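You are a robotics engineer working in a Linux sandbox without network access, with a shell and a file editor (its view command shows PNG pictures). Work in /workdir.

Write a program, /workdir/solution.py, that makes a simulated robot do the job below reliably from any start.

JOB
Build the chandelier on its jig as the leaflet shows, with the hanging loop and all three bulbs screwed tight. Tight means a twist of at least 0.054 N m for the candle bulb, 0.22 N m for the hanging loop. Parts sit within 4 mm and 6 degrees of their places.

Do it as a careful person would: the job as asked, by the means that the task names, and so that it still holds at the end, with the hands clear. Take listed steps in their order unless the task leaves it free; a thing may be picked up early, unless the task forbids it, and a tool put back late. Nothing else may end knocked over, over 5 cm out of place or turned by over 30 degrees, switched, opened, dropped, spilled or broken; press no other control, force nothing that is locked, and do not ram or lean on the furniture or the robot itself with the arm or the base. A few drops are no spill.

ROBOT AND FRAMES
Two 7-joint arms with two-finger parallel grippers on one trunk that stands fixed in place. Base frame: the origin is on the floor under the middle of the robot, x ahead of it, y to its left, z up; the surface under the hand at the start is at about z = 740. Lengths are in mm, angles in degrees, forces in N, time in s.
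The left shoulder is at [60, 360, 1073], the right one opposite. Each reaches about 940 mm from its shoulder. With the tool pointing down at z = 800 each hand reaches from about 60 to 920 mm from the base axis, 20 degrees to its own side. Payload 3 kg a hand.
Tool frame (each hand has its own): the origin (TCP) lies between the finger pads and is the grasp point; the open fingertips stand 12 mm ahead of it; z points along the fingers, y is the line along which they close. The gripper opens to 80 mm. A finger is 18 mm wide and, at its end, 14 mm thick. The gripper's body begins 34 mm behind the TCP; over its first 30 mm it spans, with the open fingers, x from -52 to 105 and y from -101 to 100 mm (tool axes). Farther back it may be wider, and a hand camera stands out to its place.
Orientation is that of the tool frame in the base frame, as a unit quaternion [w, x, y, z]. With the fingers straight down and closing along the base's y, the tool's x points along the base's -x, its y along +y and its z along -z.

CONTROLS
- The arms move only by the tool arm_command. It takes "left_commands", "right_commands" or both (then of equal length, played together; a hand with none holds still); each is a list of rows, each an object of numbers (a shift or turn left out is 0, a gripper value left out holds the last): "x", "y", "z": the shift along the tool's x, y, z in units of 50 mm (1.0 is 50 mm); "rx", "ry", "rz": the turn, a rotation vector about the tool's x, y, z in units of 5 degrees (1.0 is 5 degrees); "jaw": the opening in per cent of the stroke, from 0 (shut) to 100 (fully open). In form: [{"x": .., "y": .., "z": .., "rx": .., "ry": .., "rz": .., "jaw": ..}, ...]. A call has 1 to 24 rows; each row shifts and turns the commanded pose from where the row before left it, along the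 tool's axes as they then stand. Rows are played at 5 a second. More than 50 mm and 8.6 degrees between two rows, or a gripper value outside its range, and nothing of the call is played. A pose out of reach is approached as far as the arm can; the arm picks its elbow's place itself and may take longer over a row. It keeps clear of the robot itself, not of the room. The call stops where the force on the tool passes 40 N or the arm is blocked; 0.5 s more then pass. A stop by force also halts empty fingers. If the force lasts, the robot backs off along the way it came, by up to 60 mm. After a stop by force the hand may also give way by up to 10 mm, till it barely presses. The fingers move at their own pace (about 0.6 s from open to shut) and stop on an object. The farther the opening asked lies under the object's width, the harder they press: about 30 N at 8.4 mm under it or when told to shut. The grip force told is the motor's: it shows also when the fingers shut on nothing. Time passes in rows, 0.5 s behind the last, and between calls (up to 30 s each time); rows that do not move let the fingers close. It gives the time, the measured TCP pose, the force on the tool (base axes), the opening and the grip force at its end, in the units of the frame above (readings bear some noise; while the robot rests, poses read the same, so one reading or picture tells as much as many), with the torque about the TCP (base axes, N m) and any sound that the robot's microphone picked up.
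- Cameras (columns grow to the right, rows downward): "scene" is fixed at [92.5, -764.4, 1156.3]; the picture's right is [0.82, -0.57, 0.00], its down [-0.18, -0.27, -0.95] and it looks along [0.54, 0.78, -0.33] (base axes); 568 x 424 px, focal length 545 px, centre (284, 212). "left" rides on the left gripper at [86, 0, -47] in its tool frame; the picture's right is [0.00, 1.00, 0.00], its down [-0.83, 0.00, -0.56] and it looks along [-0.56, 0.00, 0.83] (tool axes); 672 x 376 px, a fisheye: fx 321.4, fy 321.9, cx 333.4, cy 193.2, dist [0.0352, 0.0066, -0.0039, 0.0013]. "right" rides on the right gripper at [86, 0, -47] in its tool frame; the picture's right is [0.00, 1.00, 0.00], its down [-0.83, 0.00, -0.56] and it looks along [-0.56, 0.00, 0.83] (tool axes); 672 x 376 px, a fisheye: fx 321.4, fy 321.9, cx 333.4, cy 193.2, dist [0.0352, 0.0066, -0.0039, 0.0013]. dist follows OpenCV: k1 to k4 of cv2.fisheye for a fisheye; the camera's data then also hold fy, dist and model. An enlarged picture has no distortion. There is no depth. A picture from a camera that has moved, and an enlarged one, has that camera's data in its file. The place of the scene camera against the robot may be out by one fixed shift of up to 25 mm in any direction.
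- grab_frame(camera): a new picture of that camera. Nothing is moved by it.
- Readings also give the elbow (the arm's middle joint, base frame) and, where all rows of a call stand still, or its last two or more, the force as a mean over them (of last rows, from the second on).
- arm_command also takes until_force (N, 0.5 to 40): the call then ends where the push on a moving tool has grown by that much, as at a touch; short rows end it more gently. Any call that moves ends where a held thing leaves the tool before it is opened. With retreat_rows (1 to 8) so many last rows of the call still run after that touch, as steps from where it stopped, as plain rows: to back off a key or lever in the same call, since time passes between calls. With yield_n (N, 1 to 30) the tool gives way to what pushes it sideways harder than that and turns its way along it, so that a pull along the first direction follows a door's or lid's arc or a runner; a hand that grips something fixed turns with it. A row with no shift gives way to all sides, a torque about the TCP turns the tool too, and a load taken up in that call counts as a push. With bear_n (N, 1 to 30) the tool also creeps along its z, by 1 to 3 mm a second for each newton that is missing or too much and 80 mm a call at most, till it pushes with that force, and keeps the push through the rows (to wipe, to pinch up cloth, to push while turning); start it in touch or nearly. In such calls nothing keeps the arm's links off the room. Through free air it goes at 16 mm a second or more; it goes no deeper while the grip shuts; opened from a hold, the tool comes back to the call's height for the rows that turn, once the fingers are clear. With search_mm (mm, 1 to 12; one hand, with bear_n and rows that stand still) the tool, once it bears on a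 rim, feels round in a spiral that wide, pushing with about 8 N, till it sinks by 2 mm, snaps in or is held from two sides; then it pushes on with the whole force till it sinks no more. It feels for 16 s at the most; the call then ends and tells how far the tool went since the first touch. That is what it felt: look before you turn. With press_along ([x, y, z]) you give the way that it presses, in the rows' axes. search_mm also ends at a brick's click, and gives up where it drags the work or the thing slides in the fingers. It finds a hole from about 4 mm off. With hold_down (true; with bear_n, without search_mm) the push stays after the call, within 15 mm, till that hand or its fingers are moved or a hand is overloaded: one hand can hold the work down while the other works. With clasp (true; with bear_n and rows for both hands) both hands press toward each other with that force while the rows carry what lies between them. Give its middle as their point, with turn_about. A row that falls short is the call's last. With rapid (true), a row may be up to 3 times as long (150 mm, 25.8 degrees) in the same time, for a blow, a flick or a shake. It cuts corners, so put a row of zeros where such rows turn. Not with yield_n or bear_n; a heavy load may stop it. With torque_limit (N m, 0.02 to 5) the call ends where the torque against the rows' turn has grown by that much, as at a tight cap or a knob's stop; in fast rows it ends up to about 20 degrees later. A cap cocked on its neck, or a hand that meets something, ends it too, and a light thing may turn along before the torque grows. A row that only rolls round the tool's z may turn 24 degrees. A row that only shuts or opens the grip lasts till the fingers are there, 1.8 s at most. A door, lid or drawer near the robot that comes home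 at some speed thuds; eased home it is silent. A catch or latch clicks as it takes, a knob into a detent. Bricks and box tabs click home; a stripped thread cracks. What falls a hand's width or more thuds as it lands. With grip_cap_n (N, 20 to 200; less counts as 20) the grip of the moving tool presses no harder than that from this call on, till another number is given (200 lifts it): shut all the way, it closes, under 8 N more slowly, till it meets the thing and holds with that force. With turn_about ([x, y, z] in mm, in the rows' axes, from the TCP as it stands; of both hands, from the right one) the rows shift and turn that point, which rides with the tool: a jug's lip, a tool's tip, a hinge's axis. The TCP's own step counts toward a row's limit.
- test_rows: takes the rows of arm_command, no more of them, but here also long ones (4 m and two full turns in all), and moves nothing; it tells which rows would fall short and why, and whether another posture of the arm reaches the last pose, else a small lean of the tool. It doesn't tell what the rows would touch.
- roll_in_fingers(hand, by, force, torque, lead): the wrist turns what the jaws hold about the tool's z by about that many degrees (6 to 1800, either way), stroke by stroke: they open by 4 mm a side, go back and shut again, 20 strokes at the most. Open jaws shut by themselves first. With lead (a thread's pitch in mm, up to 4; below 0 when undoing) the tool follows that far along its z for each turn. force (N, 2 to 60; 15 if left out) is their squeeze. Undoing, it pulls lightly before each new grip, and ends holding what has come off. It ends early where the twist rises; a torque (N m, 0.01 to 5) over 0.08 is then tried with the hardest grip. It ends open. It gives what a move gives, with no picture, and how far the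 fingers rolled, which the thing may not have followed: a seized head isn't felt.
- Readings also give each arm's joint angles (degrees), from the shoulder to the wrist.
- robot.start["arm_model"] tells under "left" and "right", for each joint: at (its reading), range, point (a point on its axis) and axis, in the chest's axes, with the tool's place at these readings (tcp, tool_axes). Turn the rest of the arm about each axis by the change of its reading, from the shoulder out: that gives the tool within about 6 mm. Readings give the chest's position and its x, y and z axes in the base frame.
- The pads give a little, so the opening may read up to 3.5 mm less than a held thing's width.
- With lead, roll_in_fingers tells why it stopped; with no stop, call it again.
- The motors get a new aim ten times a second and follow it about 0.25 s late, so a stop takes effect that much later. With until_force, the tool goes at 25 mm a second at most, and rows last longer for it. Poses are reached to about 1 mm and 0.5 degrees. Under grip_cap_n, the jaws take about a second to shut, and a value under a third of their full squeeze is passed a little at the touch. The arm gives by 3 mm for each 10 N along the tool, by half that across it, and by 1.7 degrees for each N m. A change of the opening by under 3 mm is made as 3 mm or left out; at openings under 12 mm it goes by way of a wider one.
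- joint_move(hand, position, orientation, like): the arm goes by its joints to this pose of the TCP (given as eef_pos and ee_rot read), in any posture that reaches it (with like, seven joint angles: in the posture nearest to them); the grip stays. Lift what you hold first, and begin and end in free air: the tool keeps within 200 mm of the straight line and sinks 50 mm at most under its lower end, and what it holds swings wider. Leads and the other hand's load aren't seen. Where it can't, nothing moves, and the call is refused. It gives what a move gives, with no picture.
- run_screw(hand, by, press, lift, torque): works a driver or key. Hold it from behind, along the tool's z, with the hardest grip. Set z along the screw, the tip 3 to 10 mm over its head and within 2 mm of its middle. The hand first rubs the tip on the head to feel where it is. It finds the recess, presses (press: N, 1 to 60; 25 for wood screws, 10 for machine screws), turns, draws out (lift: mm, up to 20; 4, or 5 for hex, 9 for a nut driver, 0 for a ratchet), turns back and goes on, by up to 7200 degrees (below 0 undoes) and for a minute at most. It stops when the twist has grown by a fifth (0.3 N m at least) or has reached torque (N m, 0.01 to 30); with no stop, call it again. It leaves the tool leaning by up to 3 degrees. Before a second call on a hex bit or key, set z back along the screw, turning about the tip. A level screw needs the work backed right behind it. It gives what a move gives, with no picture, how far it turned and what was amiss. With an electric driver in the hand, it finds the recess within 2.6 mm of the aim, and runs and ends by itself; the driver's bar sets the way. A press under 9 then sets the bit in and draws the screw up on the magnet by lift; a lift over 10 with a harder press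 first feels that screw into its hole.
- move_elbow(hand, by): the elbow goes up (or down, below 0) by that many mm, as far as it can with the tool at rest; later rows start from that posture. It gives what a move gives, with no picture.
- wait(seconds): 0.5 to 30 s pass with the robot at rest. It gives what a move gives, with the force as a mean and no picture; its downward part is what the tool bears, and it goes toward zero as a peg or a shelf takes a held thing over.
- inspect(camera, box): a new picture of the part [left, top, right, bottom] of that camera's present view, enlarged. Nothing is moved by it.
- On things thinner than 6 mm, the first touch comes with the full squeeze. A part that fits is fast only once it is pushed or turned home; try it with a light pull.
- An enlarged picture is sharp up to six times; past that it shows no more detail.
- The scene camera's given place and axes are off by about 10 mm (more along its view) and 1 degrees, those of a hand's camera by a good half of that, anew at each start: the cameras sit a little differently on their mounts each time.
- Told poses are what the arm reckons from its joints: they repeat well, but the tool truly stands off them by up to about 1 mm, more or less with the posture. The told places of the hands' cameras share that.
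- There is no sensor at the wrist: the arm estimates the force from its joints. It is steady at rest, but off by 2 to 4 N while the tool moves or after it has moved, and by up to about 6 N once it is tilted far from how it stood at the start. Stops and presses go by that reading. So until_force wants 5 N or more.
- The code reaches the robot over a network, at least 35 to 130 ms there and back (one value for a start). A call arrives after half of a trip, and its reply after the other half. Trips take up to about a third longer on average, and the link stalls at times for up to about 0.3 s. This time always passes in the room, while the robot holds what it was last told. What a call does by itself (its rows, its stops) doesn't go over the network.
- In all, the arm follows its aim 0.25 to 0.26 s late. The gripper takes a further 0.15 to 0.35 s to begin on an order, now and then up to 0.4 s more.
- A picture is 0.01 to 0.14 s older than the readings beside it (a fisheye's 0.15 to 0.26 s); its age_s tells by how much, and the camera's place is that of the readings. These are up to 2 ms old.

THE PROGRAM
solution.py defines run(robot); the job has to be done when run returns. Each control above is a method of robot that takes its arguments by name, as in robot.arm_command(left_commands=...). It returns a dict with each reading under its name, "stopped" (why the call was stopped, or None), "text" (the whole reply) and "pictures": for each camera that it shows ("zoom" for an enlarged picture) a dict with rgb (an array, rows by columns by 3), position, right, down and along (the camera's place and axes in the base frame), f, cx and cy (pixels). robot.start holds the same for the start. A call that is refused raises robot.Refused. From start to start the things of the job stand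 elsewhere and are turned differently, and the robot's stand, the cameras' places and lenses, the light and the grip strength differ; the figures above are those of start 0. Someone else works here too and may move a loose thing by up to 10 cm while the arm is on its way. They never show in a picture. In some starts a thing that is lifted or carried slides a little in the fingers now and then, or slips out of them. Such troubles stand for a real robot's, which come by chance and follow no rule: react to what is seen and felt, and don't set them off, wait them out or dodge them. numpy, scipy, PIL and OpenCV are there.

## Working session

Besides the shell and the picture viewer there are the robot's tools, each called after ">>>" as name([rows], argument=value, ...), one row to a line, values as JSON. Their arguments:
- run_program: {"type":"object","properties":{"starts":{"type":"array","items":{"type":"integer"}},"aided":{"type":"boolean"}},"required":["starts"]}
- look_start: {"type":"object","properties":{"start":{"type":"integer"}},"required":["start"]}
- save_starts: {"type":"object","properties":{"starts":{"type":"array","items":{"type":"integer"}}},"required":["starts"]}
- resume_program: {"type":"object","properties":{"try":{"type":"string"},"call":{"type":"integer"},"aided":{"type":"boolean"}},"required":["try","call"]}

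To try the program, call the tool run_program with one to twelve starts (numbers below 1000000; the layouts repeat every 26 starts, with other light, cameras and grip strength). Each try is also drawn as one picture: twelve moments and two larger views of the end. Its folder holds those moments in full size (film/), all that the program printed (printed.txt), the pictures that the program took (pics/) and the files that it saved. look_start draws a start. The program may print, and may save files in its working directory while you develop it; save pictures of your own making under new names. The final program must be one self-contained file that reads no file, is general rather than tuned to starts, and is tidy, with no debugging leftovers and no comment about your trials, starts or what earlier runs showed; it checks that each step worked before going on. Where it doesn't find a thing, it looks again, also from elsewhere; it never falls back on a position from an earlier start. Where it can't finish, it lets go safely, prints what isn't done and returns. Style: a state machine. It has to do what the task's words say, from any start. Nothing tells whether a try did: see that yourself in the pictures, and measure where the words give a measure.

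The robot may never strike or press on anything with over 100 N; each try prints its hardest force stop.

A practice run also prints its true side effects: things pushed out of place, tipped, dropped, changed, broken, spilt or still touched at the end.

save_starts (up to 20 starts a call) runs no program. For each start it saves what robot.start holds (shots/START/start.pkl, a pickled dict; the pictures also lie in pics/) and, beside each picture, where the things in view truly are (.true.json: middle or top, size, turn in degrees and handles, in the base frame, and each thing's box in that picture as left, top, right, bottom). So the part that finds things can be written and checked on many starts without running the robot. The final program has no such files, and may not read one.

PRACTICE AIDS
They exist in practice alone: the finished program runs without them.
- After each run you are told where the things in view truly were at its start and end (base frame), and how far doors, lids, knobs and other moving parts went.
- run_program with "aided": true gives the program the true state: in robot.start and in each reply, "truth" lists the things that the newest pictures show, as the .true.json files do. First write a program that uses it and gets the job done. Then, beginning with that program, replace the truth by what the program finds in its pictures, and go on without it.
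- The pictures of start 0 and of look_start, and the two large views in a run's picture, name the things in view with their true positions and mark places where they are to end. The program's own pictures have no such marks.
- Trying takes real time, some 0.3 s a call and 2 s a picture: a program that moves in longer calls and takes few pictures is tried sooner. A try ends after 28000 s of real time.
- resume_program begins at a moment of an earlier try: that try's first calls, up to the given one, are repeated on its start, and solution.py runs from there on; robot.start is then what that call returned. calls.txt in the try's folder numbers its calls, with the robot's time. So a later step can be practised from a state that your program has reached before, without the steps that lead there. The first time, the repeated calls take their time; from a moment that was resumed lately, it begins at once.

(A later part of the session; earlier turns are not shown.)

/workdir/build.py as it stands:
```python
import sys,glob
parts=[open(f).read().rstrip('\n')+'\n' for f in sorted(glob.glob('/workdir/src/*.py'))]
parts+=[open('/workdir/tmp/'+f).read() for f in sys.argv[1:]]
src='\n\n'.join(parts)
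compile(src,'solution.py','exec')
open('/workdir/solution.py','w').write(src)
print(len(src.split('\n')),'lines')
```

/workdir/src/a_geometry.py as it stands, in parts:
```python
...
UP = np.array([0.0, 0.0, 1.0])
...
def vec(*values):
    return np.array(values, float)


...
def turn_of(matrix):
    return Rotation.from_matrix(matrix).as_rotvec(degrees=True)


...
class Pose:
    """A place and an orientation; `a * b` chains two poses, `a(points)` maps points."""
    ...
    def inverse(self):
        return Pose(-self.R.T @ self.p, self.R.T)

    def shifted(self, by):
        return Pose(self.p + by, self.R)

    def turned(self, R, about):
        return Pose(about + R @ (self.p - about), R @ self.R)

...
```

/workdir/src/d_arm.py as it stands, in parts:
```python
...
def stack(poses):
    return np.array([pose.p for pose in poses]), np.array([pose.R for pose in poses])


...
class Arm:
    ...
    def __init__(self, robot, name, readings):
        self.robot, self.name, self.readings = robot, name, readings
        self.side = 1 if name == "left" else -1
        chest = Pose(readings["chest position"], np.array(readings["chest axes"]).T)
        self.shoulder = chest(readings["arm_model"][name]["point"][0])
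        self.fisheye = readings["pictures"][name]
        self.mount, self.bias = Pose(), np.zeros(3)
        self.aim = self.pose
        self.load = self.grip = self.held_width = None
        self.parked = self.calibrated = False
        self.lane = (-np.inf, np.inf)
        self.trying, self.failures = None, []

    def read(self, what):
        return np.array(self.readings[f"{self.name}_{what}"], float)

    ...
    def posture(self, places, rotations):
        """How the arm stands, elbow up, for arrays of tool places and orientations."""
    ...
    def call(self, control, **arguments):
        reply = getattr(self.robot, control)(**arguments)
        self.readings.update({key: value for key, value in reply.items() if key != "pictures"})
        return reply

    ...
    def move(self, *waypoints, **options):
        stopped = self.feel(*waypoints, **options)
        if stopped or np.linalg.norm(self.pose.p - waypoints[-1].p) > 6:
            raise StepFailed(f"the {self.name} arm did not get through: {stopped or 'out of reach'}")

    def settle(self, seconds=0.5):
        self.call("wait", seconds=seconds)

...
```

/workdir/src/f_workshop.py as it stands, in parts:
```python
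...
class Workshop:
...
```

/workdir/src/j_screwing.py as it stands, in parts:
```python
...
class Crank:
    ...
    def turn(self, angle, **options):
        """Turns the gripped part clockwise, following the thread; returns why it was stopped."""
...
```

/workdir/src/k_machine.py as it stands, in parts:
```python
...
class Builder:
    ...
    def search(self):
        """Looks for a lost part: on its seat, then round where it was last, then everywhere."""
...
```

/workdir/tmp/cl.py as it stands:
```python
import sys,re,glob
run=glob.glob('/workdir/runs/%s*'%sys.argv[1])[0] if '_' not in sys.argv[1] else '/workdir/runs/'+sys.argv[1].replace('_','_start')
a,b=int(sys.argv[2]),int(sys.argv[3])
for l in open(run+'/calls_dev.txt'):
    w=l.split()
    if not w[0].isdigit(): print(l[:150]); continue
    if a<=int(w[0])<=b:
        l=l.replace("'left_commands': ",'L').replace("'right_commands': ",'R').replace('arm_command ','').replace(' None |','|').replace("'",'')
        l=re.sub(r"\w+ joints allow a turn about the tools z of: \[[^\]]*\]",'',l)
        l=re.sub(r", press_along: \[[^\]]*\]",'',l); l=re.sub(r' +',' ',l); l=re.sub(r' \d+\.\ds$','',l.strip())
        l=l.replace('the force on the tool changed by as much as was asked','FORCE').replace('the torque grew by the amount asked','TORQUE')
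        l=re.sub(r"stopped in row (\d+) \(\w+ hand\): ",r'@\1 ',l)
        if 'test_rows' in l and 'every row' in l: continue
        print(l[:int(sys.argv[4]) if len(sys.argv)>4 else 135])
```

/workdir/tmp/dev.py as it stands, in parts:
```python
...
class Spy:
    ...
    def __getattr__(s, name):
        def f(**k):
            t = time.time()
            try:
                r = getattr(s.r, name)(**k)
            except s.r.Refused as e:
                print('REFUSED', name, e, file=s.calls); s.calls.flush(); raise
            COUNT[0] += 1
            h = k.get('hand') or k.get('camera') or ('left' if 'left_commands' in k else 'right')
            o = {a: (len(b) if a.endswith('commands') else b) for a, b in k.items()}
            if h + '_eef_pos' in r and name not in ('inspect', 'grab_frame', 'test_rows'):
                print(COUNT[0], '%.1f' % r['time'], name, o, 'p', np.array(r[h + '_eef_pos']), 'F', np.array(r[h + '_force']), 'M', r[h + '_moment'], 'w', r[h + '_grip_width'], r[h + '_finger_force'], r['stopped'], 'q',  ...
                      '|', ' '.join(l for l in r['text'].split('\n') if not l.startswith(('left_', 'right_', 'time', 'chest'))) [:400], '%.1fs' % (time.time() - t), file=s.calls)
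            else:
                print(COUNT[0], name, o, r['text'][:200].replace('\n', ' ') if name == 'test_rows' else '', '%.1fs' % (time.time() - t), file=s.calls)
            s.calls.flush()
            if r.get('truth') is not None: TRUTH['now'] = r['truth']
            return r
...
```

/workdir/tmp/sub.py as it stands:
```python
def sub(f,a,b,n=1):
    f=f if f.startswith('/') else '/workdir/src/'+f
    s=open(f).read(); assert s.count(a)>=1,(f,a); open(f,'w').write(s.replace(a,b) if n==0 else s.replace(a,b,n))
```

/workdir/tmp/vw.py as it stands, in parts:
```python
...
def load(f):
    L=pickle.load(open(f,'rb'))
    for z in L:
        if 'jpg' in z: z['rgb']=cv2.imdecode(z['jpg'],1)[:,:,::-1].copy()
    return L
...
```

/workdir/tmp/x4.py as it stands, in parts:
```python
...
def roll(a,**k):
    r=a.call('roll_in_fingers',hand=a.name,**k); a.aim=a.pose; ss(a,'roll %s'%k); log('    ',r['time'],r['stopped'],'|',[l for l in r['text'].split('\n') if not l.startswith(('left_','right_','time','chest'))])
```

```bash
cd /workdir; python3 tmp/cl.py 024_3 914 966 140 | sed 's/| hardest.*//; s/, torque_limit: 0.25/T/; s/; the comm.*//'
```

```text
914 inspect {camera: left, box: [289, 122, 385, 242]}
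915 1410.2 {L1} p [782.7 44.9 935.8] F [-0.5 2.3 -1.2] M [-0.26, -0.13, -0.01] w 30.9 41.0
916 1411.0 {L1} p [783.4 46.8 927.6] F [-1. 2.2 -1.2] M [-0.2, -0.07, -0.14] w 30.9 40.9
917 1411.9 {L1} p [783.7 46. 921.8] F [ 0.2 2.6 -0.7] M [-0.35, 0.07, 0.13] w 30.9 41.3
918 1412.7 {L1} p [783.6 46.9 916.2] F [ 1.4 2.7 -1.6] M [-0.33, 0.05, 0.3] w 30.9 40.8
919 1414.4 {L6, until_force: 5} p [784.6 47.5 911.5] F [ 2.7 2.9 -1.1] M [-0.42, -0.23, -0.06] w 30.9 40.8 @5 FORCE
920 1431.7 {L2, bear_n: 5, search_mm: 3} p [789.9 48.4 908.3] F [1.7 2.3 5.7] M [-0.59, -0.55, 0.18] w 30.9 40.2| the left tool went since t
921 1432.6 {L1} p [789.7 48.1 908.4] F [1.8 2. 7.1] M [-0.56, -0.5, 0.14] w 30.9 41.1
922 1433.6 {L1T} p [789.9 46.9 908.5] F [0.3 3.1 7.3] M [-0.44, -0.4, -0.1] w 30.9 41.1
923 1434.7 {L10T} p [789.6 46.7 908.6] F [-5.1 3.5 1.4] M [-0.21, -0.16, -0.03] w 30.9 41.2 @3 TORQUE
924 1435.5 {L1} p [789. 46.9 908.7] F [-4.3 3.2 -0.6] M [-0.1, -0.12, -0.02] w 30.9 40.8
925 1436.4 {L1} p [789.6 45.9 908.4] F [-5. 4.5 1.5] M [-0.39, -0.12, 0.1] w 30.9 41.5
926 1437.2 {L1} p [789.7 45.9 908.3] F [-4.5 5.7 1.4] M [-0.4, -0.13, -0.04] w 30.9 40.9
927 1438.1 {L1} p [789.6 45.8 908.4] F [-3.5 3.7 2.3] M [-0.49, 0.0, -0.1] w 30.9 41.1
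928 1438.9 {L1} p [789.3 45.8 908.5] F [-3.8 3.4 0.2] M [-0.51, -0.08, -0.04] w 30.9 41.0
929 1439.8 {L1} p [789.5 45.4 908.7] F [-4.4 1.9 -0.1] M [-0.32, -0.17, -0.01] w 30.9 40.9
930 1440.6 {L1} p [789.5 45.5 908.8] F [-3.5 3.4 -0.5] M [-0.48, -0.07, -0.08] w 30.9 40.9
931 1442.0 {L7T} p [788.4 44.2 909.4] F [-1.1 2.5 -0.7] M [-0.18, 0.2, 0.13] w 30.9 41.2 @3 TORQUE
932 1442.8 {L1} p [788.5 43.9 909.3] F [-2.7 4. -0.1] M [-0.17, 0.14, 0.18] w 30.9 41.1
933 1443.7 {L1} p [788.5 43.9 909.3] F [-3. 5.6 1.9] M [-0.45, 0.06, 0.01] w 30.9 40.9
934 1444.5 {L1} p [788. 43.5 909.6] F [-2. 4.6 1.5] M [-0.28, -0.04, -0.01] w 30.9 41.3
935 1445.3 {L1} p [788.1 43.4 909.4] F [-5. 4.1 2.4] M [-0.24, -0.21, 0.09] w 30.9 40.5
936 1446.2 {L1} p [788. 43.3 909.5] F [-3.8 3.7 3.8] M [-0.02, -0.26, 0.23] w 30.9 40.6
937 1447.0 {L1} p [787.7 42.8 909.8] F [-3.8 3.3 3.1] M [-0.19, -0.18, 0.19] w 30.9 40.6
938 1447.9 {L1} p [787.7 42.8 909.8] F [-5. 5.9 2.6] M [-0.19, -0.13, 0.18] w 30.9 40.7
939 1448.7 {L1} p [787.6 42.8 909.9] F [-2.4 4.2 1.4] M [-0.14, -0.14, 0.36] w 30.9 41.0
940 1449.8 {L1} p [788.2 42.3 908.9] F [-0.9 2. -1.4] M [-0.26, -0.06, 0.17] w 48.0 0.0
941 1452.4 {L10} p [784.5 43.5 907.5] F [0. 1.2 0.1] M [-0.03, 0.02, 0.03] w 48.0 0.1
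942 1453.3 {L1} p [783.3 45.9 906.3] F [-0.6 1.8 -0.5] M [-0.17, 0.01, -0.04] w 48.0 0.0
943 1455.1 {L1} p [783.3 45.9 906.5] F [-0.8 2. -0.1] M [-0.16, 0.01, -0.06] w 30.9 40.8
944 1455.9 {L1T} p [783.2 45.9 906.5] F [-1.2 2. 0.6] M [-0.12, -0.26, 0.19] w 30.9 41.3
945 1458.6 {L10T} p [783.8 46.2 905.9] F [-6.4 3.7 0.6] M [-0.3, -0.12, 0.12] w 30.9 41.0
946 1460.5 {L1} p [783.5 46.3 906.1] F [-1.4 1.5 0.7] M [-0.19, -0.13, 0.09] w 48.0 0.0
947 1463.8 {L13} p [783.5 45. 906.9] F [-1.6 2.1 -1.6] M [0.02, -0.26, -0.09] w 48.0 0.0
948 1464.7 {L1} p [782.1 45.6 906.8] F [-0.5 0.9 -1.6] M [0.08, -0.13, -0.04] w 48.0 0.1
949 1466.4 {L1} p [782.3 45.9 906.7] F [-0.4 0.8 -2.3] M [-0.06, -0.07, 0.08] w 30.9 41.2
950 1467.3 {L1T} p [782.3 46.1 906.6] F [-1.3 1.7 -1.4] M [-0.18, -0.21, 0.0] w 30.9 41.0
951 1470.3 {L10T} p [784.1 47.7 905.7] F [-8.2 1.5 -1.5] M [-0.31, -0.36, 0.12] w 30.9 41.0
952 1472.8 {L1} p [783.1 47.8 906.3] F [-1.6 0.4 -1.7] M [-0.21, -0.3, 0.1] w 48.0 0.1
953 1476.1 {L13} p [783.8 45.7 906.3] F [-1.1 2.9 -1.2] M [-0.22, -0.29, -0.02] w 48.0 0.0
954 1477.0 {L1} p [784.1 48.3 906.8] F [-0.6 1.6 -1.2] M [-0.12, -0.21, 0.01] w 48.0 0.0
955 1478.8 {L1} p [784.3 48.4 906.9] F [-0.3 -0.3 -1.8] M [-0.28, -0.12, -0.15] w 30.6 41.2
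956 1479.6 {L1T} p [784.4 48.4 906.9] F [-0.8 0.9 -2.1] M [-0.22, -0.12, -0.13] w 30.6 40.8
957 1481.8 {L10T} p [785. 48. 906.3] F [-0.4 2.4 0. ] M [-0.16, 0.12, 0.06] w 30.6 41.0 @6 TORQUE
958 1482.7 {L1} p [784.9 47.9 906.4] F [1.3 2.2 0.2] M [-0.28, 0.12, 0.07] w 30.6 40.8
959 1483.5 {L1} p [784.8 48. 906.4] F [1.1 1.6 0.4] M [-0.26, 0.07, 0.18] w 30.6 40.6
960 1484.4 {L1} p [785. 47.8 906.3] F [-0.1 2.2 -0.5] M [-0.29, 0.03, 0.3] w 30.6 40.6
961 1485.2 {L1} p [785.2 49.4 906.7] F [ 1.6 -1.9 -1. ] M [-0.3, 0.13, 0.25] w 30.6 41.1
962 1486.1 {L1} p [785.2 50.1 906.4] F [ 1.6 -2.5 0. ] M [-0.21, 0.1, 0.2] w 30.6 41.4
963 1487.3 {L1} p [785.2 51.3 906.7] F [ 1.5 1.6 -0.4] M [-0.32, 0.09, 0.25] w 47.7 0.1
964 1489.2 {L6} p [785.4 50.5 961. ] F [-1. 1.7 -1.4] M [-0.14, -0.13, -0.03] w 47.7 0.1
965 inspect {camera: left, box: [280, 164, 418, 319]}
966 inspect {camera: left, box: [283, 170, 415, 336]}
```

```bash
cd /workdir; python3 tmp/cl.py 024_4 950 1022 140 | sed 's/| hardest.*//; s/, torque_limit: 0.25/T/; s/; the comm.*//' | grep -v inspect
```

```text
950 1493.4 {L2} p [554.8 174.2 936.5] F [-0.9 -0.1 -0.7] M [0.17, -0.05, 0.17] w 30.8 44.3
953 1494.6 {L1} p [550.1 161.5 936.5] F [ 0.2 -0.8 -0.9] M [0.22, 0.17, 0.08] w 30.8 44.2
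954 1495.3 {L1} p [549. 160.7 927.6] F [-0.8 -1.6 1.4] M [0.2, -0.01, 0.2] w 30.8 43.5
955 1496.2 {L1} p [548.4 160.6 921.5] F [ 1.2 -0.8 0.4] M [0.04, 0.32, 0.03] w 30.8 43.4
956 1496.9 {L1} p [549.2 161.5 917.9] F [ 1.6 -0.4 0.8] M [0.05, 0.27, 0.13] w 30.8 43.8
957 1498.3 {L6, until_force: 5} p [548.7 159.5 913.1] F [-0.5 -1.2 -1. ] M [0.22, 0.11, 0.04] w 30.8 43.8 @4 FORCE
958 1515.4 {L2, bear_n: 5, search_mm: 3} p [545.1 161.9 906.8] F [-3.5 -2.2 7.2] M [0.34, -0.09, -0.02] w 30.8 42.9| the left tool went sinc
959 1517.5 {L1} p [545.4 161.2 907.9] F [-2. -1. -0.5] M [0.29, -0.17, 0.02] w 47.9 0.0
960 1519.3 {L6} p [545.9 161.9 958.2] F [-2.8 -1.5 -1.7] M [0.16, -0.25, 0.04] w 47.9 0.1
961 1520.3 wait {seconds: 0.5} p [ 299.1 -421. 1076.3] F [ 0.4 -0.4 -0.9] M [0.01, 0.04, 0.0] w 25.5 0.0
962 1521.4 {L1} p [545.9 161.9 958.1] F [-2.8 -1.5 -1.8] M [0.17, -0.25, 0.05] w 47.9 0.0
964 1525.8 {L19} p [548.1 161.1 962.8] F [ 0. -1. -1.2] M [0.24, 0.04, 0.14] w 47.9 0.1
965 1526.8 {L2} p [548.1 161.1 962.9] F [ 0. -1. -1.2] M [0.24, 0.03, 0.14] w 47.9 0.1
967 1529.9 {L12, until_force: 8} p [548.2 157. 906.5] F [-0.2 -0.9 -1.8] M [0.25, 0.06, 0.11] w 47.9 0.0
968 1530.7 {L1} p [548.5 157.5 906.4] F [ 0.3 -0.7 -1.8] M [0.23, 0.09, 0.1] w 47.9 0.0
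969 1531.6 {L2} p [548.5 157.5 906.4] F [ 0.3 -0.7 -1.8] M [0.23, 0.11, 0.11] w 47.9 0.1
970 1532.4 {L1} p [548.1 156.6 905.3] F [ 1.1 -1.2 -1. ] M [0.29, 0.18, 0.14] w 47.9 0.0
971 1534.0 {L1} p [548.1 156.2 905.3] F [ 0.8 -1.5 -1.7] M [0.25, 0.17, 0.09] w 31.2 44.1
972 1534.8 {L1T} p [548.1 156.4 905.3] F [-0.4 -2. -1.8] M [0.4, 0.12, 0.11] w 31.2 44.3
973 1539.9 {L21T} p [545.6 164. 902.1] F [ 3.2 -14.5 -6.4] M [-0.03, -0.02, -0.05] w 31.2 44.2
974 1541.9 {L1} p [545.7 163.5 902.9] F [-0.6 -0.5 -1.5] M [0.17, 0.09, -0.01] w 48.3 0.1
975 1547.2 {L24} p [545.1 170.8 909.5] F [ 0.2 -0.3 -1.4] M [0.22, 0.09, 0.0] w 48.3 0.1
976 1548.0 {L1} p [545. 170.3 909.7] F [ 0.7 -0.2 -1.8] M [0.24, 0.17, -0.05] w 48.3 0.2
977 1549.7 {L1} p [544.7 169.7 909.9] F [-1.1 -3.3 -1.6] M [0.34, 0.08, -0.06] w 30.4 43.8
978 1550.4 {L1T} p [545.4 170.1 910.1] F [-2.4 -2.9 -1.2] M [0.2, -0.09, 0.02] w 30.4 44.1
979 1555.2 {L21T} p [552. 150.6 908.4] F [ 4.9 -6.8 -1.7] M [-0.11, 0.03, 0.2] w 30.4 44.3
980 1557.1 {L1} p [553.1 150.2 908.7] F [-1.3 0.9 -2.2] M [0.16, 0.02, 0.17] w 48.3 0.1
981 1562.5 {L24} p [549.5 157.2 906. ] F [-0.2 -2.9 -0.5] M [0.45, 0.06, 0.15] w 48.3 0.0
982 1563.2 {L1} p [549.4 156.9 906.2] F [ 0. -2.9 -1.2] M [0.44, 0.09, 0.15] w 48.3 0.0
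983 1564.9 {L1} p [550.1 156.5 906.4] F [-2.5 -1. -0.7] M [0.37, 0.09, 0.14] w 30.4 43.7
984 1565.6 {L1T} p [549.9 156.3 906.4] F [-0.8 -0.7 -1. ] M [0.2, -0.02, 0.27] w 30.4 44.0
985 1566.4 {L1} p [549.8 156.4 906.4] F [-0.6 -1.2 -0.4] M [0.21, 0.07, 0.27] w 30.4 44.5
986 1567.1 {L1} p [548.6 156.3 906.2] F [ 1.2 -2. -1. ] M [0.31, 0.0, 0.24] w 30.4 44.6
987 1567.9 {L1} p [548.3 155.9 906.3] F [ 0.8 0.2 -0.6] M [0.38, 0.01, 0.24] w 30.4 44.2
988 1569.0 {L1} p [548.2 155.8 906.3] F [-0.2 -1.3 -1.7] M [0.28, 0.09, 0.23] w 47.5 0.1
989 1570.8 {L6} p [548.5 155. 960.1] F [-0.3 -0.4 -1.6] M [0.18, -0.06, 0.03] w 47.5 0.0
992 1572.3 wait {seconds: 0.5} p [ 299.1 -421. 1076.3] F [ 1.8 0.6 -0.9] M [-0.12, 0.25, -0.07] w 25.5 0.0
993 1573.2 {L1} p [548.5 155.2 960.1] F [-0.2 -0.3 -1.7] M [0.18, -0.05, 0.04] w 47.5 0.1
995 1576.0 {L11} p [548.4 160.5 963.1] F [-0.8 -2.4 -1.5] M [0.35, 0.02, -0.04] w 47.5 0.1
996 1577.0 {L2} p [548.4 160.4 963.1] F [-0.7 -2.5 -1.5] M [0.34, 0.02, -0.05] w 47.5 0.1
998 1579.9 {L11, until_force: 8} p [544.3 158.4 909.9] F [-0.6 -0.7 -2.5] M [0.21, 0.04, 0.07] w 47.5 0.2
999 1580.7 {L1} p [544.3 158.4 910. ] F [-0.8 -0.7 -2.3] M [0.21, 0.03, 0.07] w 47.5 0.0
1000 1581.7 {L2} p [544.3 158.4 910. ] F [-0.8 -0.7 -2.3] M [0.21, 0.03, 0.08] w 47.5 0.1
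1001 1582.4 {L1} p [544.4 158.2 910.1] F [-1. -1.3 -2.5] M [0.29, 0.04, 0.08] w 47.5 0.0
1002 1584.0 {L1} p [544.4 158.3 910. ] F [-0.9 -0.9 -2.5] M [0.27, 0.04, 0.08] w 31.2 43.6
1003 1584.8 {L1T} p [544.7 158.6 910. ] F [-0.9 -1. -1.8] M [0.09, 0.0, 0.14] w 31.2 43.7
1004 1588.8 {L17T} p [545. 157.4 908.8] F [ 3. -3.7 0.7] M [0.17, 0.0, 0.13] w 31.2 44.1
1005 1590.4 {L1} p [545.1 157.3 908.8] F [-0.9 -0.2 0.6] M [0.2, -0.09, 0.12] w 47.9 0.1
1006 1594.9 {L20} p [544.1 158.6 907.8] F [-0.1 -0.5 -0.4] M [0.21, -0.04, 0.06] w 47.9 0.0
1007 1595.7 {L1} p [544. 158.6 906.9] F [-0.4 0. -0.6] M [0.17, -0.05, 0.06] w 47.9 0.0
1008 1597.3 {L1} p [543.9 158.2 906.9] F [-0.2 -1.2 -0.8] M [0.17, 0.02, 0.06] w 30.8 44.0
1009 1598.0 {L1T} p [543.9 158.3 906.8] F [ 0.8 -1.8 -0.6] M [0.23, 0.09, 0.1] w 30.8 44.1
1010 1602.0 {L17T} p [545.6 158.4 905.6] F [ 2.5 -6.7 -1.8] M [0.3, -0.1, 0.09] w 30.8 44.2
1011 1603.4 {L1} p [545.7 158.4 905.6] F [-0.9 -2.9 -2.2] M [0.31, -0.12, 0.08] w 47.9 0.1
1012 1607.9 {L20} p [544.7 158.7 907.8] F [-1.9 -0.8 -1.8] M [0.25, -0.06, 0.22] w 47.9 0.1
1013 1608.7 {L1} p [543.7 159.5 906.7] F [-1.6 -2.1 -1.5] M [0.44, -0.07, 0.22] w 47.9 0.0
1014 1610.5 {L1} p [543.7 159.2 906.8] F [-1.8 -3.2 -0.7] M [0.52, -0.1, 0.22] w 30.4 43.7
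1015 1611.3 {L1T} p [543.7 159.3 906.8] F [-1.3 -2.3 -0.2] M [0.26, -0.04, 0.25] w 30.4 44.0
1016 1612.0 {L1} p [543.7 159.4 906.7] F [-0.3 -2.4 -0.2] M [0.26, 0.02, 0.23] w 30.4 43.9
1017 1612.8 {L1} p [545.1 160. 906.9] F [-3.2 -3.1 1.4] M [0.27, 0.07, 0.22] w 30.4 44.0
1018 1613.5 {L1} p [546.5 160.4 907. ] F [-3.6 -2.3 1. ] M [0.2, -0.02, 0.19] w 30.4 44.3
1019 1614.7 {L1} p [546.8 161.3 905.9] F [-1.2 -2.4 -2.1] M [0.26, -0.14, 0.26] w 47.5 0.0
1020 1616.4 {L6} p [546.7 161.2 961.5] F [-0.3 -0.3 -1.5] M [0.13, 0.09, -0.08] w 47.5 0.1
```

```bash
cd /workdir; grep -l roll_in_fingers runs/*/calls.txt; grep -h "roll_in_fingers" runs/*/calls_dev.txt runs/*/printed.txt 2>/dev/null | cut -c1-520 | head -12; cat > tmp/t3.py <<'E'
import re,sys
for run in sys.argv[1:]:
    D=open('/workdir/runs/%s/dev.txt'%run).read().split('\n'); marks=[l.split() for l in D if l.startswith('## ') and 'call' in l]
    C={int(l.split()[0]):l for l in open('/workdir/runs/%s/calls_dev.txt'%run) if l[0].isdigit()}
    for m,n in zip(marks,marks[1:]):
        if m[1]=='screw':
            out=[]; z=[]
            for c in range(int(m[3]),int(n[3])):
                l=C[c]; g=re.search(r"commands': (\d+)(.*?)\} p \[(.*?)\] F \[(.*?)\] M \[(.*?)\] w (\S+) (\S+)",l)
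                if not g: continue
                mz=round(100*float(g[5].split(',')[2])); closed=float(g[7])>5; z.append(g[3].split()[2])
                if not closed:
                    if out and out[-1]!='|': out.append('|')
                else: out.append(('r%s%s:'%(g[1],'!' if 'torque grew' in l else '') if int(g[1])>1 else '')+str(mz))
            print(run,m[6],m[3],'z',z[0],' '.join(out),'->',n[1])
E
python3 tmp/t3.py 024_start1 024_start7 024_start4
```

```text
runs/020_start0/calls.txt
3 107.7 roll_in_fingers {'hand': 'left', 'by': 720, 'force': 15, 'torque': 0.07, 'lead': 2.5} p [568.7 259.4 888.4] F [0.  0.9 1. ] M [-0.09, 0.16, 0.02] w 48.3 0.1 None | fingers rolled: 720.0 strokes: 5 22.0s
5 144.7 roll_in_fingers {'hand': 'left', 'by': 720, 'force': 15, 'torque': 0.07, 'lead': 2.5} p [567.6 259.6 887.1] F [-1.1  1.  -0.6] M [-0.01, -0.16, 0.07] w 48.7 0.2 the twist at the wrist rose to the torque asked for | fingers rolled: 270.0 strokes: 4 stopped: the twist at the wrist rose to the torque asked for 17.5s
7 157.8 roll_in_fingers {'hand': 'left', 'by': 720, 'force': 15, 'torque': 0.07, 'lead': 2.5} p [567.6 260.  887. ] F [-1.4  0.5 -1.4] M [0.08, -0.19, -0.09] w 48.7 0.1 the twist at the wrist rose to the torque asked for | fingers rolled: 2.0 strokes: 2 stopped: the twist at the wrist rose to the torque asked for 6.0s
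024_start1 loop 427 z 981.4 r6:0 1 20 r20:10 | 0 -5 r24:-8 r16:-8 | 5 -2 r24:-7 r6:-9 | 7 0 r24:2 r6:-4 | -7 14 r24:-4 r6:-17 | -5 0 r24:-10 r6:-10 | -3 -10 r24!:-4 -7 17 12 -1 -4 5 6 r14:7 | -9 -4 r24!:4 6 2 12 13 5 8 1 r17:-8 | 2 -5 r24:-7 r6:8 | 17 14 r24:7 r6:-1 | 17 13 r24:-21 r6!:-2 -5 -3 9 -7 -9 24 -22 -7 -8 r2:7 | 12 0 r24:-2 r6:9 | 10 18 r24!:-2 28 57 | -> plan
024_start1 bulb 765 z 909.2 r5:15 16 5 r15:7 | 5 -2 r16:-5 | 1 -3 r16:13 | -2 7 r16:3 | 15 14 r16:4 | 6 3 r16:0 | 0 22 2 16 13 -4 0 1 -5 r15!:8 9 10 7 3 8 6 12 r10:-4 | 4 24 5 6 5 3 2 9 -1 r15:3 | -1 2 r16!:6 12 11 22 30 35 46 | -> plan
024_start1 bulb 909 z 909.5 r2:7 7 4 r15:-3 | -10 5 r17:11 | 5 -10 r18:-21 | -6 3 r17:-7 | -10 1 r18:-13 | -4 0 r18:1 | -12 -1 r17:3 | 1 0 r17!:8 10 10 18 46 48 41 | -> plan
024_start7 loop 438 z 982.7 r5:-18 -25 -18 r20:-15 | -25 -18 r24:-33 r16!:-6 -23 -19 -4 -6 -23 -18 -10 r11:-15 | -13 -8 r24:-5 r6:4 | -17 -24 r24!:-30 -8 -22 1 -22 -21 -24 -12 r12:-3 | -10 -5 r24:-20 r6:-11 | -22 -13 r24:-16 r6:-14 | -18 -8 r24:-25 r6:-17 | -37 -8 -23 -9 -31 -26 -26 -19 -30 r24!:-23 -13 -18 -13 -9 -3 -18 -29 r18!:-6 -13 -16 -31 -7 -6 -25 -31 r6!:-24 -7 -23 -15 -16 -17 -26 -14 | -19 -13 r24:-6 r5:-18 | -21 -18 r24:-25 r6:-12 | -27 -12 r24:-9 r6:-31 | -27 -10 r24:-23 r6:-13 | 0 -27 r24!:-29 -12 -16 -12 -7 0 -5 -2 r24!:-21 -8 6 19 28 33 31 42 54 | -> plan
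024_start7 bulb 991 z 910.4 r2:-3 -5 -7 r15:-13 | -19 -12 r15:-26 | -16 -17 r15:-29 | -14 -9 r15:-11 | -6 5 r15:-23 | -9 -14 r15:-19 | -12 -10 r15:-25 | -20 -18 r15:-31 | -22 -13 r15!:-22 -14 10 46 34 25 | -> plan
024_start7 bulb 1097 z 909.5 r5:-12 -14 -18 r15:5 | -7 -10 r15:-10 | -15 -9 r15:-8 | -14 -32 r15!:-14 -9 -30 -26 -19 -6 -11 -11 r7:-8 | -36 -17 r15:-1 | -30 -10 r15:-5 | -10 -23 r15:-11 | -10 -20 r15:-24 | -16 -26 r15!:-25 30 45 43 40 | -> plan
024_start7 bulb 1270 z 908.7 r2:-18 -17 -26 r15:-30 | -21 -32 r19!:-24 -19 -28 -29 -35 -11 -26 -19 | -22 -8 r19:-12 | -5 -25 r19:-24 | -18 -20 r19:-30 | -26 -26 r19:-7 | -13 -26 r19:-19 | -15 -28 r19!:-22 35 61 62 67 | -> plan
024_start4 loop 469 z 983.6 r5:-5 -2 4 r20:-6 r12:-8 r12:-8 r11:-8 r11:-9 r11:-4 r11:2 r10:-4 r10:-6 r10:-10 r9:-6 r9:-7 r6:-3 r2:-3 | -> recover
024_start4 loop 490 z 1080.9 1 12 r24:-2 r13:14 | -5 -12 r24!:8 7 7 2 5 5 6 4 r22:2 | 2 12 r24:8 r6:16 | 7 2 r24!:18 21 20 18 21 24 23 19 19 18 15 16 15 16 13 15 15 r7:-2 | -2 5 r24:17 r6:-3 | 5 6 r24:14 r6:14 | 1 5 r24:10 r6:-4 | 4 10 r24:-1 r6:-1 | 20 11 r24:7 r6:11 | 9 5 r24:20 r6:7 | 9 7 r24:9 r6:3 | 17 0 r24!:2 19 9 19 13 20 20 26 24 29 30 13 17 13 20 7 17 16 19 27 r17!:19 38 38 41 | -> plan
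024_start4 bulb 839 z 910.1 r2:-8 -9 1 r15:20 | -5 -2 r16:5 | -11 -3 r16:14 | -11 -10 r16!:10 14 13 5 2 8 3 6 r5:-1 | -8 2 r16!:25 15 19 18 15 15 17 15 18 10 12 10 r2:9 | -7 -6 r16:16 | -9 -8 r16:16 | -2 -1 r16!:31 25 28 26 | -> plan
024_start4 bulb 958 z 906.8 r2:-2 | -> recover
024_start4 bulb 961 z 958.1 9 11 r21:-5 | -6 2 r21:20 | 14 27 27 24 24 | -> recover
024_start4 bulb 992 z 960.1 8 14 r17:13 | 6 10 r17:9 | 22 25 23 22 19 | -> recover
024_start4 bulb 1023 z 1076.3 -11 -1 r16:0 | -10 0 r16:-6 | 3 -3 r16:-13 | -2 -2 r16:-5 | -5 -5 r16!:-3 19 71 71 71 | -> plan
024_start4 bulb 1138 z 908.9 r2:-4 -3 -7 r14:1 | -3 -7 r14:-3 | 7 5 r14:9 | -4 -8 r14:-8 | 3 -7 r14:-4 | -4 -2 r14:11 | -8 -7 r14:7 | -7 -7 r14:-5 | -5 -5 r14:-5 | 3 -3 r14!:0 21 42 41 49 | -> plan
```

```bash
cd /workdir; tail -12 runs/020_start0/calls.txt; cat > tmp/ps.py <<'E'
def run(robot):
    def show(tag,r):
        print(tag,r['left_eef_pos'],'Mz',r['left_moment'][2],'w',r['left_grip_width'],r['left_finger_force'],r['stopped'],' '.join(l for l in r['text'].split('\n') if not l.startswith(('left_', 'right_', 'time', 'chest')))[:200])
    def steps(n,deg):
        out=[]
        for i in range(n):
            r=robot.arm_command(left_commands=[{'rz':deg/5}])
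            out.append(round(100*r['left_moment'][2]))
            t=' '.join(l for l in r['text'].split('\n') if not l.startswith(('left_', 'right_', 'time', 'chest')))
            if t.strip(): print(i,t[:150])
        print(out); show('after',r)
    show('shut20',robot.arm_command(left_commands=[{'jaw':0}],grip_cap_n=20))
    steps(14,2)
    r=robot.arm_command(left_commands=[{'jaw':60}],grip_cap_n=200)
    steps(4,-7)
    show('shut',robot.arm_command(left_commands=[{'jaw':0}]))
    steps(16,2)
    steps(6,8)
    show('open',robot.arm_command(left_commands=[{'jaw':60}]))
E
python3 build.py ps.py
```

```text
62 165.2 s inspect
63 166.1 s arm_command
64 166.9 s arm_command
65 167.8 s arm_command
66 167.9 s inspect
67 168.8 s arm_command
68 169.6 s arm_command
69 170.4 s arm_command
70 170.6 s inspect
71 171.4 s arm_command
72 172.3 s arm_command
73 173.5 s arm_command
2237 lines
```

```bash
cd /workdir; grep -n "roll_in\|arm_command" runs/020_start0/calls.txt | sed -n 30,50p | tr '\n' ';'; echo; tail -22 runs/020_start0/calls_dev.txt | cut -c1-140
```

```text
44:44 61.7 s arm_command;47:47 63.8 s arm_command;48:48 107.7 s roll_in_fingers;50:50 144.7 s roll_in_fingers;52:52 157.8 s roll_in_fingers;54:54 159.8 s arm_command;55:55 160.6 s arm_command;56:56 161.4 s arm_command;57:57 162.3 s arm_command;59:59 163.3 s arm_command;60:60 164.2 s arm_command;61:61 165.1 s arm_command;63:63 166.1 s arm_command;64:64 166.9 s arm_command;65:65 167.8 s arm_command;67:67 168.8 s arm_command;68:68 169.6 s arm_command;69:69 170.4 s arm_command;71:71 171.4 s arm_command;72:72 172.3 s arm_command;73:73 173.5 s arm_command;
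7 157.8 roll_in_fingers {'hand': 'left', 'by': 720, 'force': 15, 'torque': 0.07, 'lead': 2.5} p [567.6 260.  887. ] F [-1.4  0.5 -1.4] M [0.
8 inspect {'camera': 'left', 'box': [221, 191, 456, 376]}  0.9s
9 159.8 arm_command {'left_commands': 1} p [567.5 260.  886.9] F [-0.7  0.3 -0.6] M [0.09, -0.14, -0.11] w 31.5 29.9 None | left joints allo
10 160.6 arm_command {'left_commands': 1} p [567.4 260.3 886.7] F [ 0.1  1.5 -0.1] M [0.14, -0.03, -0.02] w 31.5 30.1 None | left joints all
11 161.4 arm_command {'left_commands': 1} p [567.4 260.4 886.6] F [ 0.1  1.  -1.1] M [0.13, -0.05, -0.08] w 31.5 30.4 None | left joints all
12 162.3 arm_command {'left_commands': 1} p [567.6 260.7 886.8] F [-1.5  3.8 -1.7] M [0.17, -0.23, 0.15] w 31.5 30.1 None | left joints allo
13 inspect {'camera': 'left', 'box': [219, 194, 454, 376]}  0.9s
14 163.3 arm_command {'left_commands': 1} p [567.9 260.8 887. ] F [-0.3  3.  -0.8] M [0.18, -0.32, 0.32] w 31.5 29.7 None | left joints allo
15 164.2 arm_command {'left_commands': 1} p [567.8 260.8 886.5] F [0.  4.9 0.3] M [-0.25, -0.17, 0.37] w 31.4 30.1 None | left joints allow 
16 165.1 arm_command {'left_commands': 1} p [567.7 260.1 886.5] F [0.5 2.5 0.6] M [-0.28, -0.13, 0.3] w 31.1 30.5 None | left joints allow a
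17 inspect {'camera': 'left', 'box': [218, 193, 454, 376]}  1.0s
18 166.1 arm_command {'left_commands': 1} p [567.8 260.3 886.4] F [ 0.4  2.3 -1. ] M [0.03, -0.16, 0.29] w 30.9 29.5 None | left joints allo
19 166.9 arm_command {'left_commands': 1} p [567.8 260.3 886.4] F [0.6 1.7 0. ] M [0.06, -0.11, 0.28] w 30.7 30.3 None | left joints allow a
20 167.8 arm_command {'left_commands': 1} p [567.9 260.8 886.3] F [-0.5  3.4 -1.2] M [-0.07, -0.18, 0.4] w 30.7 30.1 None | left joints allo
21 inspect {'camera': 'left', 'box': [218, 195, 452, 376]}  1.1s
22 168.8 arm_command {'left_commands': 1} p [567.8 261.4 886.4] F [ 0.5  2.9 -0.6] M [0.11, -0.14, 0.47] w 30.7 30.2 None | left joints allo
23 169.6 arm_command {'left_commands': 1} p [567.9 261.3 886.4] F [-0.6  2.3  0.3] M [0.07, -0.22, 0.54] w 30.8 29.9 None | left joints allo
24 170.4 arm_command {'left_commands': 1} p [568.  260.6 886.6] F [-0.1  4.6  0.1] M [-0.14, -0.32, 0.4] w 31.1 30.2 None | left joints allo
25 inspect {'camera': 'left', 'box': [216, 194, 452, 376]}  0.9s
26 171.4 arm_command {'left_commands': 1} p [568.  260.6 886.6] F [1.3 2.1 1.4] M [-0.03, -0.12, 0.53] w 31.2 30.1 None | left joints allow 
27 172.3 arm_command {'left_commands': 1} p [567.9 260.6 886.7] F [ 1.9  3.2 -1.2] M [-0.17, 0.0, 0.4] w 31.2 29.9 None | left joints allow 
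28 173.5 arm_command {'left_commands': 1} p [567.3 259.5 886.6] F [-1.6  2.2 -0.1] M [-0.22, -0.07, -0.08] w 50.3 0.0 None | left joints all
```

```bash
cd /workdir; python3 tmp/cl.py 024_1 540 553 140 | sed 's/| head.*//; s/, torque_limit: 0.25/T/; s/; the comm.*//'
```

```text
540 969.9 {L24T} p [510.4 -98.1 985.2] F [-0.5 -1.3 0.5] M [-0.08, -0.09, -0.02] w 5.2 24.3
541 972.1 {L6T} p [510.9 -97.6 985.2] F [-0.7 -0.9 -0.6] M [0.0, 0.02, 0.09] w 5.2 24.8
542 973.5 {L1} p [511.3 -97.4 986.3] F [ 0.4 0.2 -0.2] M [-0.03, -0.08, 0.12] w 45.1 0.0
543 979.0 {L24} p [511. -98.4 986.6] F [-0.4 1.4 0. ] M [-0.01, -0.06, 0.02] w 45.1 0.1
544 979.8 {L1} p [511.4 -98.5 987.1] F [-0.3 0.4 0.3] M [-0.12, -0.08, -0.05] w 45.1 0.1
545 980.6 {L1} p [510.2 -99.1 985. ] F [-0.1 0. 0.9] M [0.02, 0.11, 0.08] w 45.1 0.2
546 982.0 {L1} p [509.8 -99.4 984.9] F [-1.5 -0.8 0.7] M [0.08, 0.13, 0.1] w 5.2 23.7
547 983.0 {L1T} p [510. -98.8 985. ] F [ 0.5 -3. 0.8] M [0.13, 0.07, 0.18] w 5.2 24.1
548 987.6 {L24T} p [510.5 -98.6 984.7] F [ 0.7 -2.3 0.9] M [0.01, 0.01, -0.02] w 5.2 24.1 @19 TORQUE
549 988.4 {L1} p [510.6 -98.5 984.6] F [ 0.3 -2.5 0. ] M [0.09, 0.04, 0.28] w 5.5 24.3
550 989.2 {L1} p [510.5 -98.8 984.6] F [-0.5 -3. 0. ] M [0.0, 0.1, 0.57] w 5.5 24.1
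551 990.5 {L1} p [510.7 -97.7 984.7] F [0.3 0.4 0.2] M [-0.07, -0.04, 0.0] w 45.5 0.0
552 992.1 {L5} p [ 510.2 -98. 1023.6] F [ 0.4 0.8 -0.1] M [0.03, -0.01, -0.16] w 45.5 0.1
553 inspect {camera: left, box: [284, 183, 389, 337]}
```

>>> resume_program(try="020_start0", call=73)

```text
start 0: the program ran to its end; ended at 218 s after 44 calls; force stops 0; side effects: none; picture: runs/031_start0/film.png
truly, at the start (base frame, mm): chandelier arm middle [617.0, 260.0, 803.0], turned -180.0 degrees; brass cup middle [712.0, 140.0, 747.0], turned 62.0 degrees; candle sleeve middle [559.0, 208.0, 765.0], turned 173.0 degrees; glass shade middle [758.0, 26.0, 795.0], turned 4.0 degrees; chandelier arm middle [617.0, 330.0, 803.0], turned -180.0 degrees; brass cup middle [594.0, 505.0, 747.0], turned -76.0 degrees; candle sleeve middle [411.0, -19.0, 765.0], turned 6.0 degrees; glass shade middle [484.0, -97.0, 795.0], turned -119.0 degrees; chandelier arm middle [617.0, 400.0, 803.0], turned -180.0 degrees; brass cup middle [416.0, 482.0, 747.0], turned 149.0 degrees; candle sleeve middle [477.0, 330.0, 765.0], turned 36.0 degrees; glass shade middle [450.0, -208.0, 795.0], turned 84.0 degrees; hub cover middle [676.0, -363.0, 755.0], turned -179.0 degrees; stem column middle [374.0, -183.0, 777.0], turned -20.0 degrees; brass collar middle [614.0, -80.0, 752.0], turned 87.0 degrees; candle bulb middle [419.0, 96.0, 756.0], turned -26.0 degrees
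truly, at the end (base frame, mm): chandelier arm middle [616.0, 257.0, 803.0], turned -180.0 degrees; brass cup middle [712.0, 140.0, 747.0], turned 62.0 degrees; candle sleeve middle [559.0, 208.0, 765.0], turned 173.0 degrees; glass shade middle [758.0, 26.0, 795.0], turned 4.0 degrees; chandelier arm middle [617.0, 330.0, 803.0], turned -180.0 degrees; brass cup middle [594.0, 505.0, 747.0], turned -76.0 degrees; candle sleeve middle [411.0, -19.0, 765.0], turned 6.0 degrees; glass shade middle [484.0, -97.0, 795.0], turned -119.0 degrees; chandelier arm middle [617.0, 400.0, 803.0], turned -180.0 degrees; brass cup middle [416.0, 482.0, 747.0], turned 149.0 degrees; candle sleeve middle [477.0, 330.0, 765.0], turned 36.0 degrees; glass shade middle [450.0, -208.0, 795.0], turned 84.0 degrees; hub cover middle [676.0, -363.0, 755.0], turned -179.0 degrees; stem column middle [374.0, -183.0, 777.0], turned -20.0 degrees; brass collar middle [614.0, -80.0, 752.0], turned 87.0 degrees; candle bulb middle [568.0, 251.0, 876.0], turned 115.0 degrees
-240.0]
0 left joints allow a turn about the tool's z of: [140.0, -230.0]
1 left joints allow a turn about the tool's z of: [140.0, -220.0]
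2 left joints allow a turn about the tool's z of: [150.0, -210.0]
3 left joints allow a turn about the tool's z of: [160.0, -210.0]
[-15, 5, 6, -12]
after [567.5, 260.3, 886.9] Mz -0.12 w 48.2 0.0 None left joints allow a turn about the tool's z of: [160.0, -210.0]
shut [567.6, 260.3, 886.9] Mz -0.12 w 31.1 29.6 None left joints allow a turn about the tool's z of: [160.0, -210.0]
0 left joints allow a turn about the tool's z of: [160.0, -210.0]
1 left joints allow a turn about the tool's z of: [150.0, -210.0]
2 left joints allow a turn about the tool's z of: [150.0, -210.0]
3 left joints allow a turn about the tool's z of: [150.0, -220.0]
4 left joints allow a turn about the tool's z of: [150.0, -220.0]
5 left joints allow a turn about the tool's z of: [150.0, -220.0]
6 left joints allow a turn about the tool's z of: [140.0, -220.0]
7 left joints allow a turn about the tool's z of: [140.0, -220.0]
8 left joints allow a turn about the tool's z of: [140.0, -230.0]
9 left joints allow a turn about the tool's z of: [140.0, -230.0]
10 left joints allow a turn about the tool's z of: [140.0, -230.0]
11 left joints allow a turn about the tool's z of: [130.0, -230.0]
12 left joints allow a turn about the tool's z of: [130.0, -230.0]
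13 left joints allow a turn about the tool's z of: [130.0, -240.0]
14 left joints allow a turn about the tool's z of: [130.0, -240.0]
15 left joints allow a turn about the tool's z of: [130.0, -240.0]
[37, 38, 23, 11, 25, 31, 51, 36, 37, 43, 44, 1, 5, 24, 25, 38]
after [563.7, 259.7, 889.9] Mz 0.38 w 28.7 28.2 None left joints allow a turn about the tool's z of: [130.0, -240.0]
0 left joints allow a turn about the tool's z of: [120.0, -250.0]
1 left joints allow a turn about the tool's z of: [110.0, -260.0]
2 left joints allow a turn about the tool's z of: [100.0, -260.0]
3 left joints allow a turn about the tool's z of: [90.0, -270.0] stopped in row 1 (left hand): the held thing left the tool; the commanded pose is now t
4 left joints allow a turn about the tool's z of: [90.0, -280.0]
5 left joints allow a turn about the tool's z of: [80.0, -290.0]
[23, 43, 10, 5, 3, -5]
after [560.1, 258.0, 890.9] Mz -0.05 w 0.0 20.8 None left joints allow a turn about the tool's z of: [80.0, -290.0]
open [558.7, 257.7, 890.6] Mz -0.06 w 48.4 0.0 None left joints allow a turn about the tool's z of: [80.0, -290.0]
```

```bash
cd /workdir/tmp; python3 - <<'E'
from sub import sub
sub('d_arm.py','''        self.shoulder = chest(readings["arm_model"][name]["point"][0])
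''','''        self.model = readings["arm_model"][name]
        self.shoulder = chest(self.model["point"][0])
''')
sub('d_arm.py','''    def settle(self, seconds=0.5):''','''    def tool_at(self, angles):
        """The tool's pose in the chest's frame, for these joint angles."""
        model, pose = self.model, Pose()
        for angle, at, point, axis in zip(angles, model["at"], model["point"], model["axis"]):
            pose = pose * Pose().turned(turn(vec(*axis) * (angle - at)), vec(*point))
        return pose * Pose(model["tcp"], np.transpose(model["tool_axes"]))

    def raise_elbow(self, slack):
        """Rows let the elbow drift sideways; this takes it back up while the tool stays put."""
        angles = self.read("joint angles")
        if abs(angles[2]) < slack:
            return
        here = self.tool_at(angles).inverse()
        place = {"position": list(self.read("eef_pos")), "orientation": list(self.read("ee_rot"))}

        def gaps(trial, swivel):
            error = here * self.tool_at(trial)
            return np.r_[error.p, 5 * turn_of(error.R), trial[2] - swivel]

        for swivel in np.linspace(angles[2], 0, math.ceil(abs(angles[2]) / 20) + 1)[1:]:
            angles = least_squares(gaps, angles, args=(swivel,)).x
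            self.call("joint_move", hand=self.name, like=list(angles), **place)
        self.aim = self.pose

    def settle(self, seconds=0.5):''')
E
cat > pe.py <<'E'
def run(robot):
    st=pickle.load(open('/workdir/runs/024_start1/st0175.pkl','rb'))
    spy=Spy(robot); spy.start=dict(robot.start,**st['start'])
    shop=Workshop(spy)
    def rep(tag,arm):
        po=arm.posture(*stack([arm.pose]))
        print(tag,arm.name,'p',arm.pose.p,'q',arm.read('joint angles'),'de',arm.read('elbow')-po.elbow[0],'bend %.0f roll %.0f'%(po.bend[0],po.roll[0]),'t',arm.readings['time'])
    L,R=shop.arms
    L.move(L.aim.shifted(UP*60))
    for arm in shop.arms:
        rep('now',arm)
        try: arm.raise_elbow(3)
        except robot.Refused as e: print('REF',e)
        rep('after',arm)
    R.call('move_elbow',hand='right',by=-15); rep('down',R); R.raise_elbow(2); rep('after',R)
    R.move(R.aim.shifted(vec(100,0,0))); rep('moved',R); R.raise_elbow(2); rep('after',R)
    R.move(R.aim.shifted(vec(50,0,0))); rep('moved',R)
E
cd ..; python3 build.py dev.py pe.py
```

```text
2313 lines
```

>>> resume_program(try="024_start1", call=177)

```text
start 1: the program ran to its end; ended at 332 s after 13 calls; force stops 0; side effects: none; picture: runs/032_start1/film.png
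truly, at the start (base frame, mm): chandelier arm middle [567.0, 110.0, 803.0], turned -180.0 degrees; brass cup middle [369.0, 11.0, 747.0], turned 30.0 degrees; candle sleeve middle [332.0, 201.0, 765.0], turned 12.0 degrees; glass shade middle [688.0, -592.0, 795.0], turned -78.0 degrees; chandelier arm middle [567.0, 180.0, 803.0], turned -180.0 degrees; brass cup middle [610.0, 33.0, 747.0], turned -95.0 degrees; candle sleeve middle [402.0, 103.0, 765.0], turned 18.0 degrees; glass shade middle [655.0, -374.0, 795.0], turned 56.0 degrees; chandelier arm middle [567.0, 250.0, 803.0], turned -180.0 degrees; brass cup middle [425.0, 187.0, 747.0], turned -9.0 degrees; candle sleeve middle [604.0, 333.0, 765.0], turned 63.0 degrees; glass shade middle [418.0, -501.0, 795.0], turned 67.0 degrees; hub cover middle [645.0, -218.0, 755.0], turned 4.0 degrees; stem column middle [425.0, -256.0, 777.0], turned -31.0 degrees; brass collar middle [562.0, -235.0, 752.0], turned 166.0 degrees; candle bulb middle [483.0, 9.0, 757.0], turned 46.0 degrees
truly, at the end (base frame, mm): chandelier arm middle [567.0, 110.0, 803.0], turned -180.0 degrees; brass cup middle [369.0, 11.0, 747.0], turned 30.0 degrees; candle sleeve middle [332.0, 201.0, 765.0], turned 12.0 degrees; glass shade middle [688.0, -592.0, 795.0], turned -78.0 degrees; chandelier arm middle [567.0, 180.0, 803.0], turned -180.0 degrees; brass cup middle [610.0, 33.0, 747.0], turned -95.0 degrees; candle sleeve middle [402.0, 103.0, 765.0], turned 18.0 degrees; glass shade middle [655.0, -374.0, 795.0], turned 56.0 degrees; chandelier arm middle [567.0, 250.0, 803.0], turned -180.0 degrees; brass cup middle [425.0, 187.0, 747.0], turned -9.0 degrees; candle sleeve middle [604.0, 333.0, 765.0], turned 63.0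 degrees; glass shade middle [418.0, -501.0, 795.0], turned 67.0 degrees; hub cover middle [645.0, -218.0, 755.0], turned 4.0 degrees; stem column middle [425.0, -256.0, 777.0], turned -31.0 degrees; brass collar middle [562.0, -235.0, 752.0], turned 166.0 degrees; candle bulb middle [381.0, -137.0, 757.0], turned -104.0 degrees
now left p [ 391.1 -141.   864.9] q [   0.3   46.9   61.   113.3  -53.9   53.  -117.9] de [143.1 100.7 -63.9] bend 37 roll -151 t 317.5
after left p [ 391.2 -141.   864.5] q [  58.    25.3   -1.4  116.9    0.    37.1 -151.5] de [-2.3 -2.  -0.5] bend 37 roll -151 t 322.6
now right p [ 300.2 -570.6 1080.1] q [-11.2 -47.7 -26.3 154.9 -20.6  70.9 -22.8] de [ -70.7 -101.3  -20.8] bend 67 roll -41 t 322.6
after right p [ 300.  -570.2 1079.9] q [-41.7 -42.9   0.5 155.8   0.1  67.1 -41.5] de [1.6 1.4 0.3] bend 67 roll -41 t 325.1
down right p [ 300.2 -570.2 1080.3] q [-63.7 -45.6  20.1 155.3  15.   69.1 -55. ] de [ 65.8  64.7 -11.8] bend 67 roll -41 t 326.5
after right p [ 300.  -570.3 1080.6] q [-41.8 -42.9   0.7 155.8   0.2  67.2 -41.6] de [1.7 2.3 0.2] bend 67 roll -41 t 328.8
moved right p [ 400.4 -570.4 1080.2] q [-38.1 -26.3   6.  143.9   2.6  62.5 -34. ] de [ 8.9 13.6  0. ] bend 62 roll -32 t 330.0
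after right p [ 400.4 -570.6 1079.8] q [-33.3 -26.3   1.6 144.1   0.5  62.3 -32.3] de [1.8 3.5 0.1] bend 62 roll -32 t 331.0
moved right p [ 450.5 -570.  1080.3] q [-31.9 -18.2   3.5 136.8   0.9  61.6 -29.2] de [ 3.2  5.3 -0.3] bend 62 roll -28 t 332.1
```

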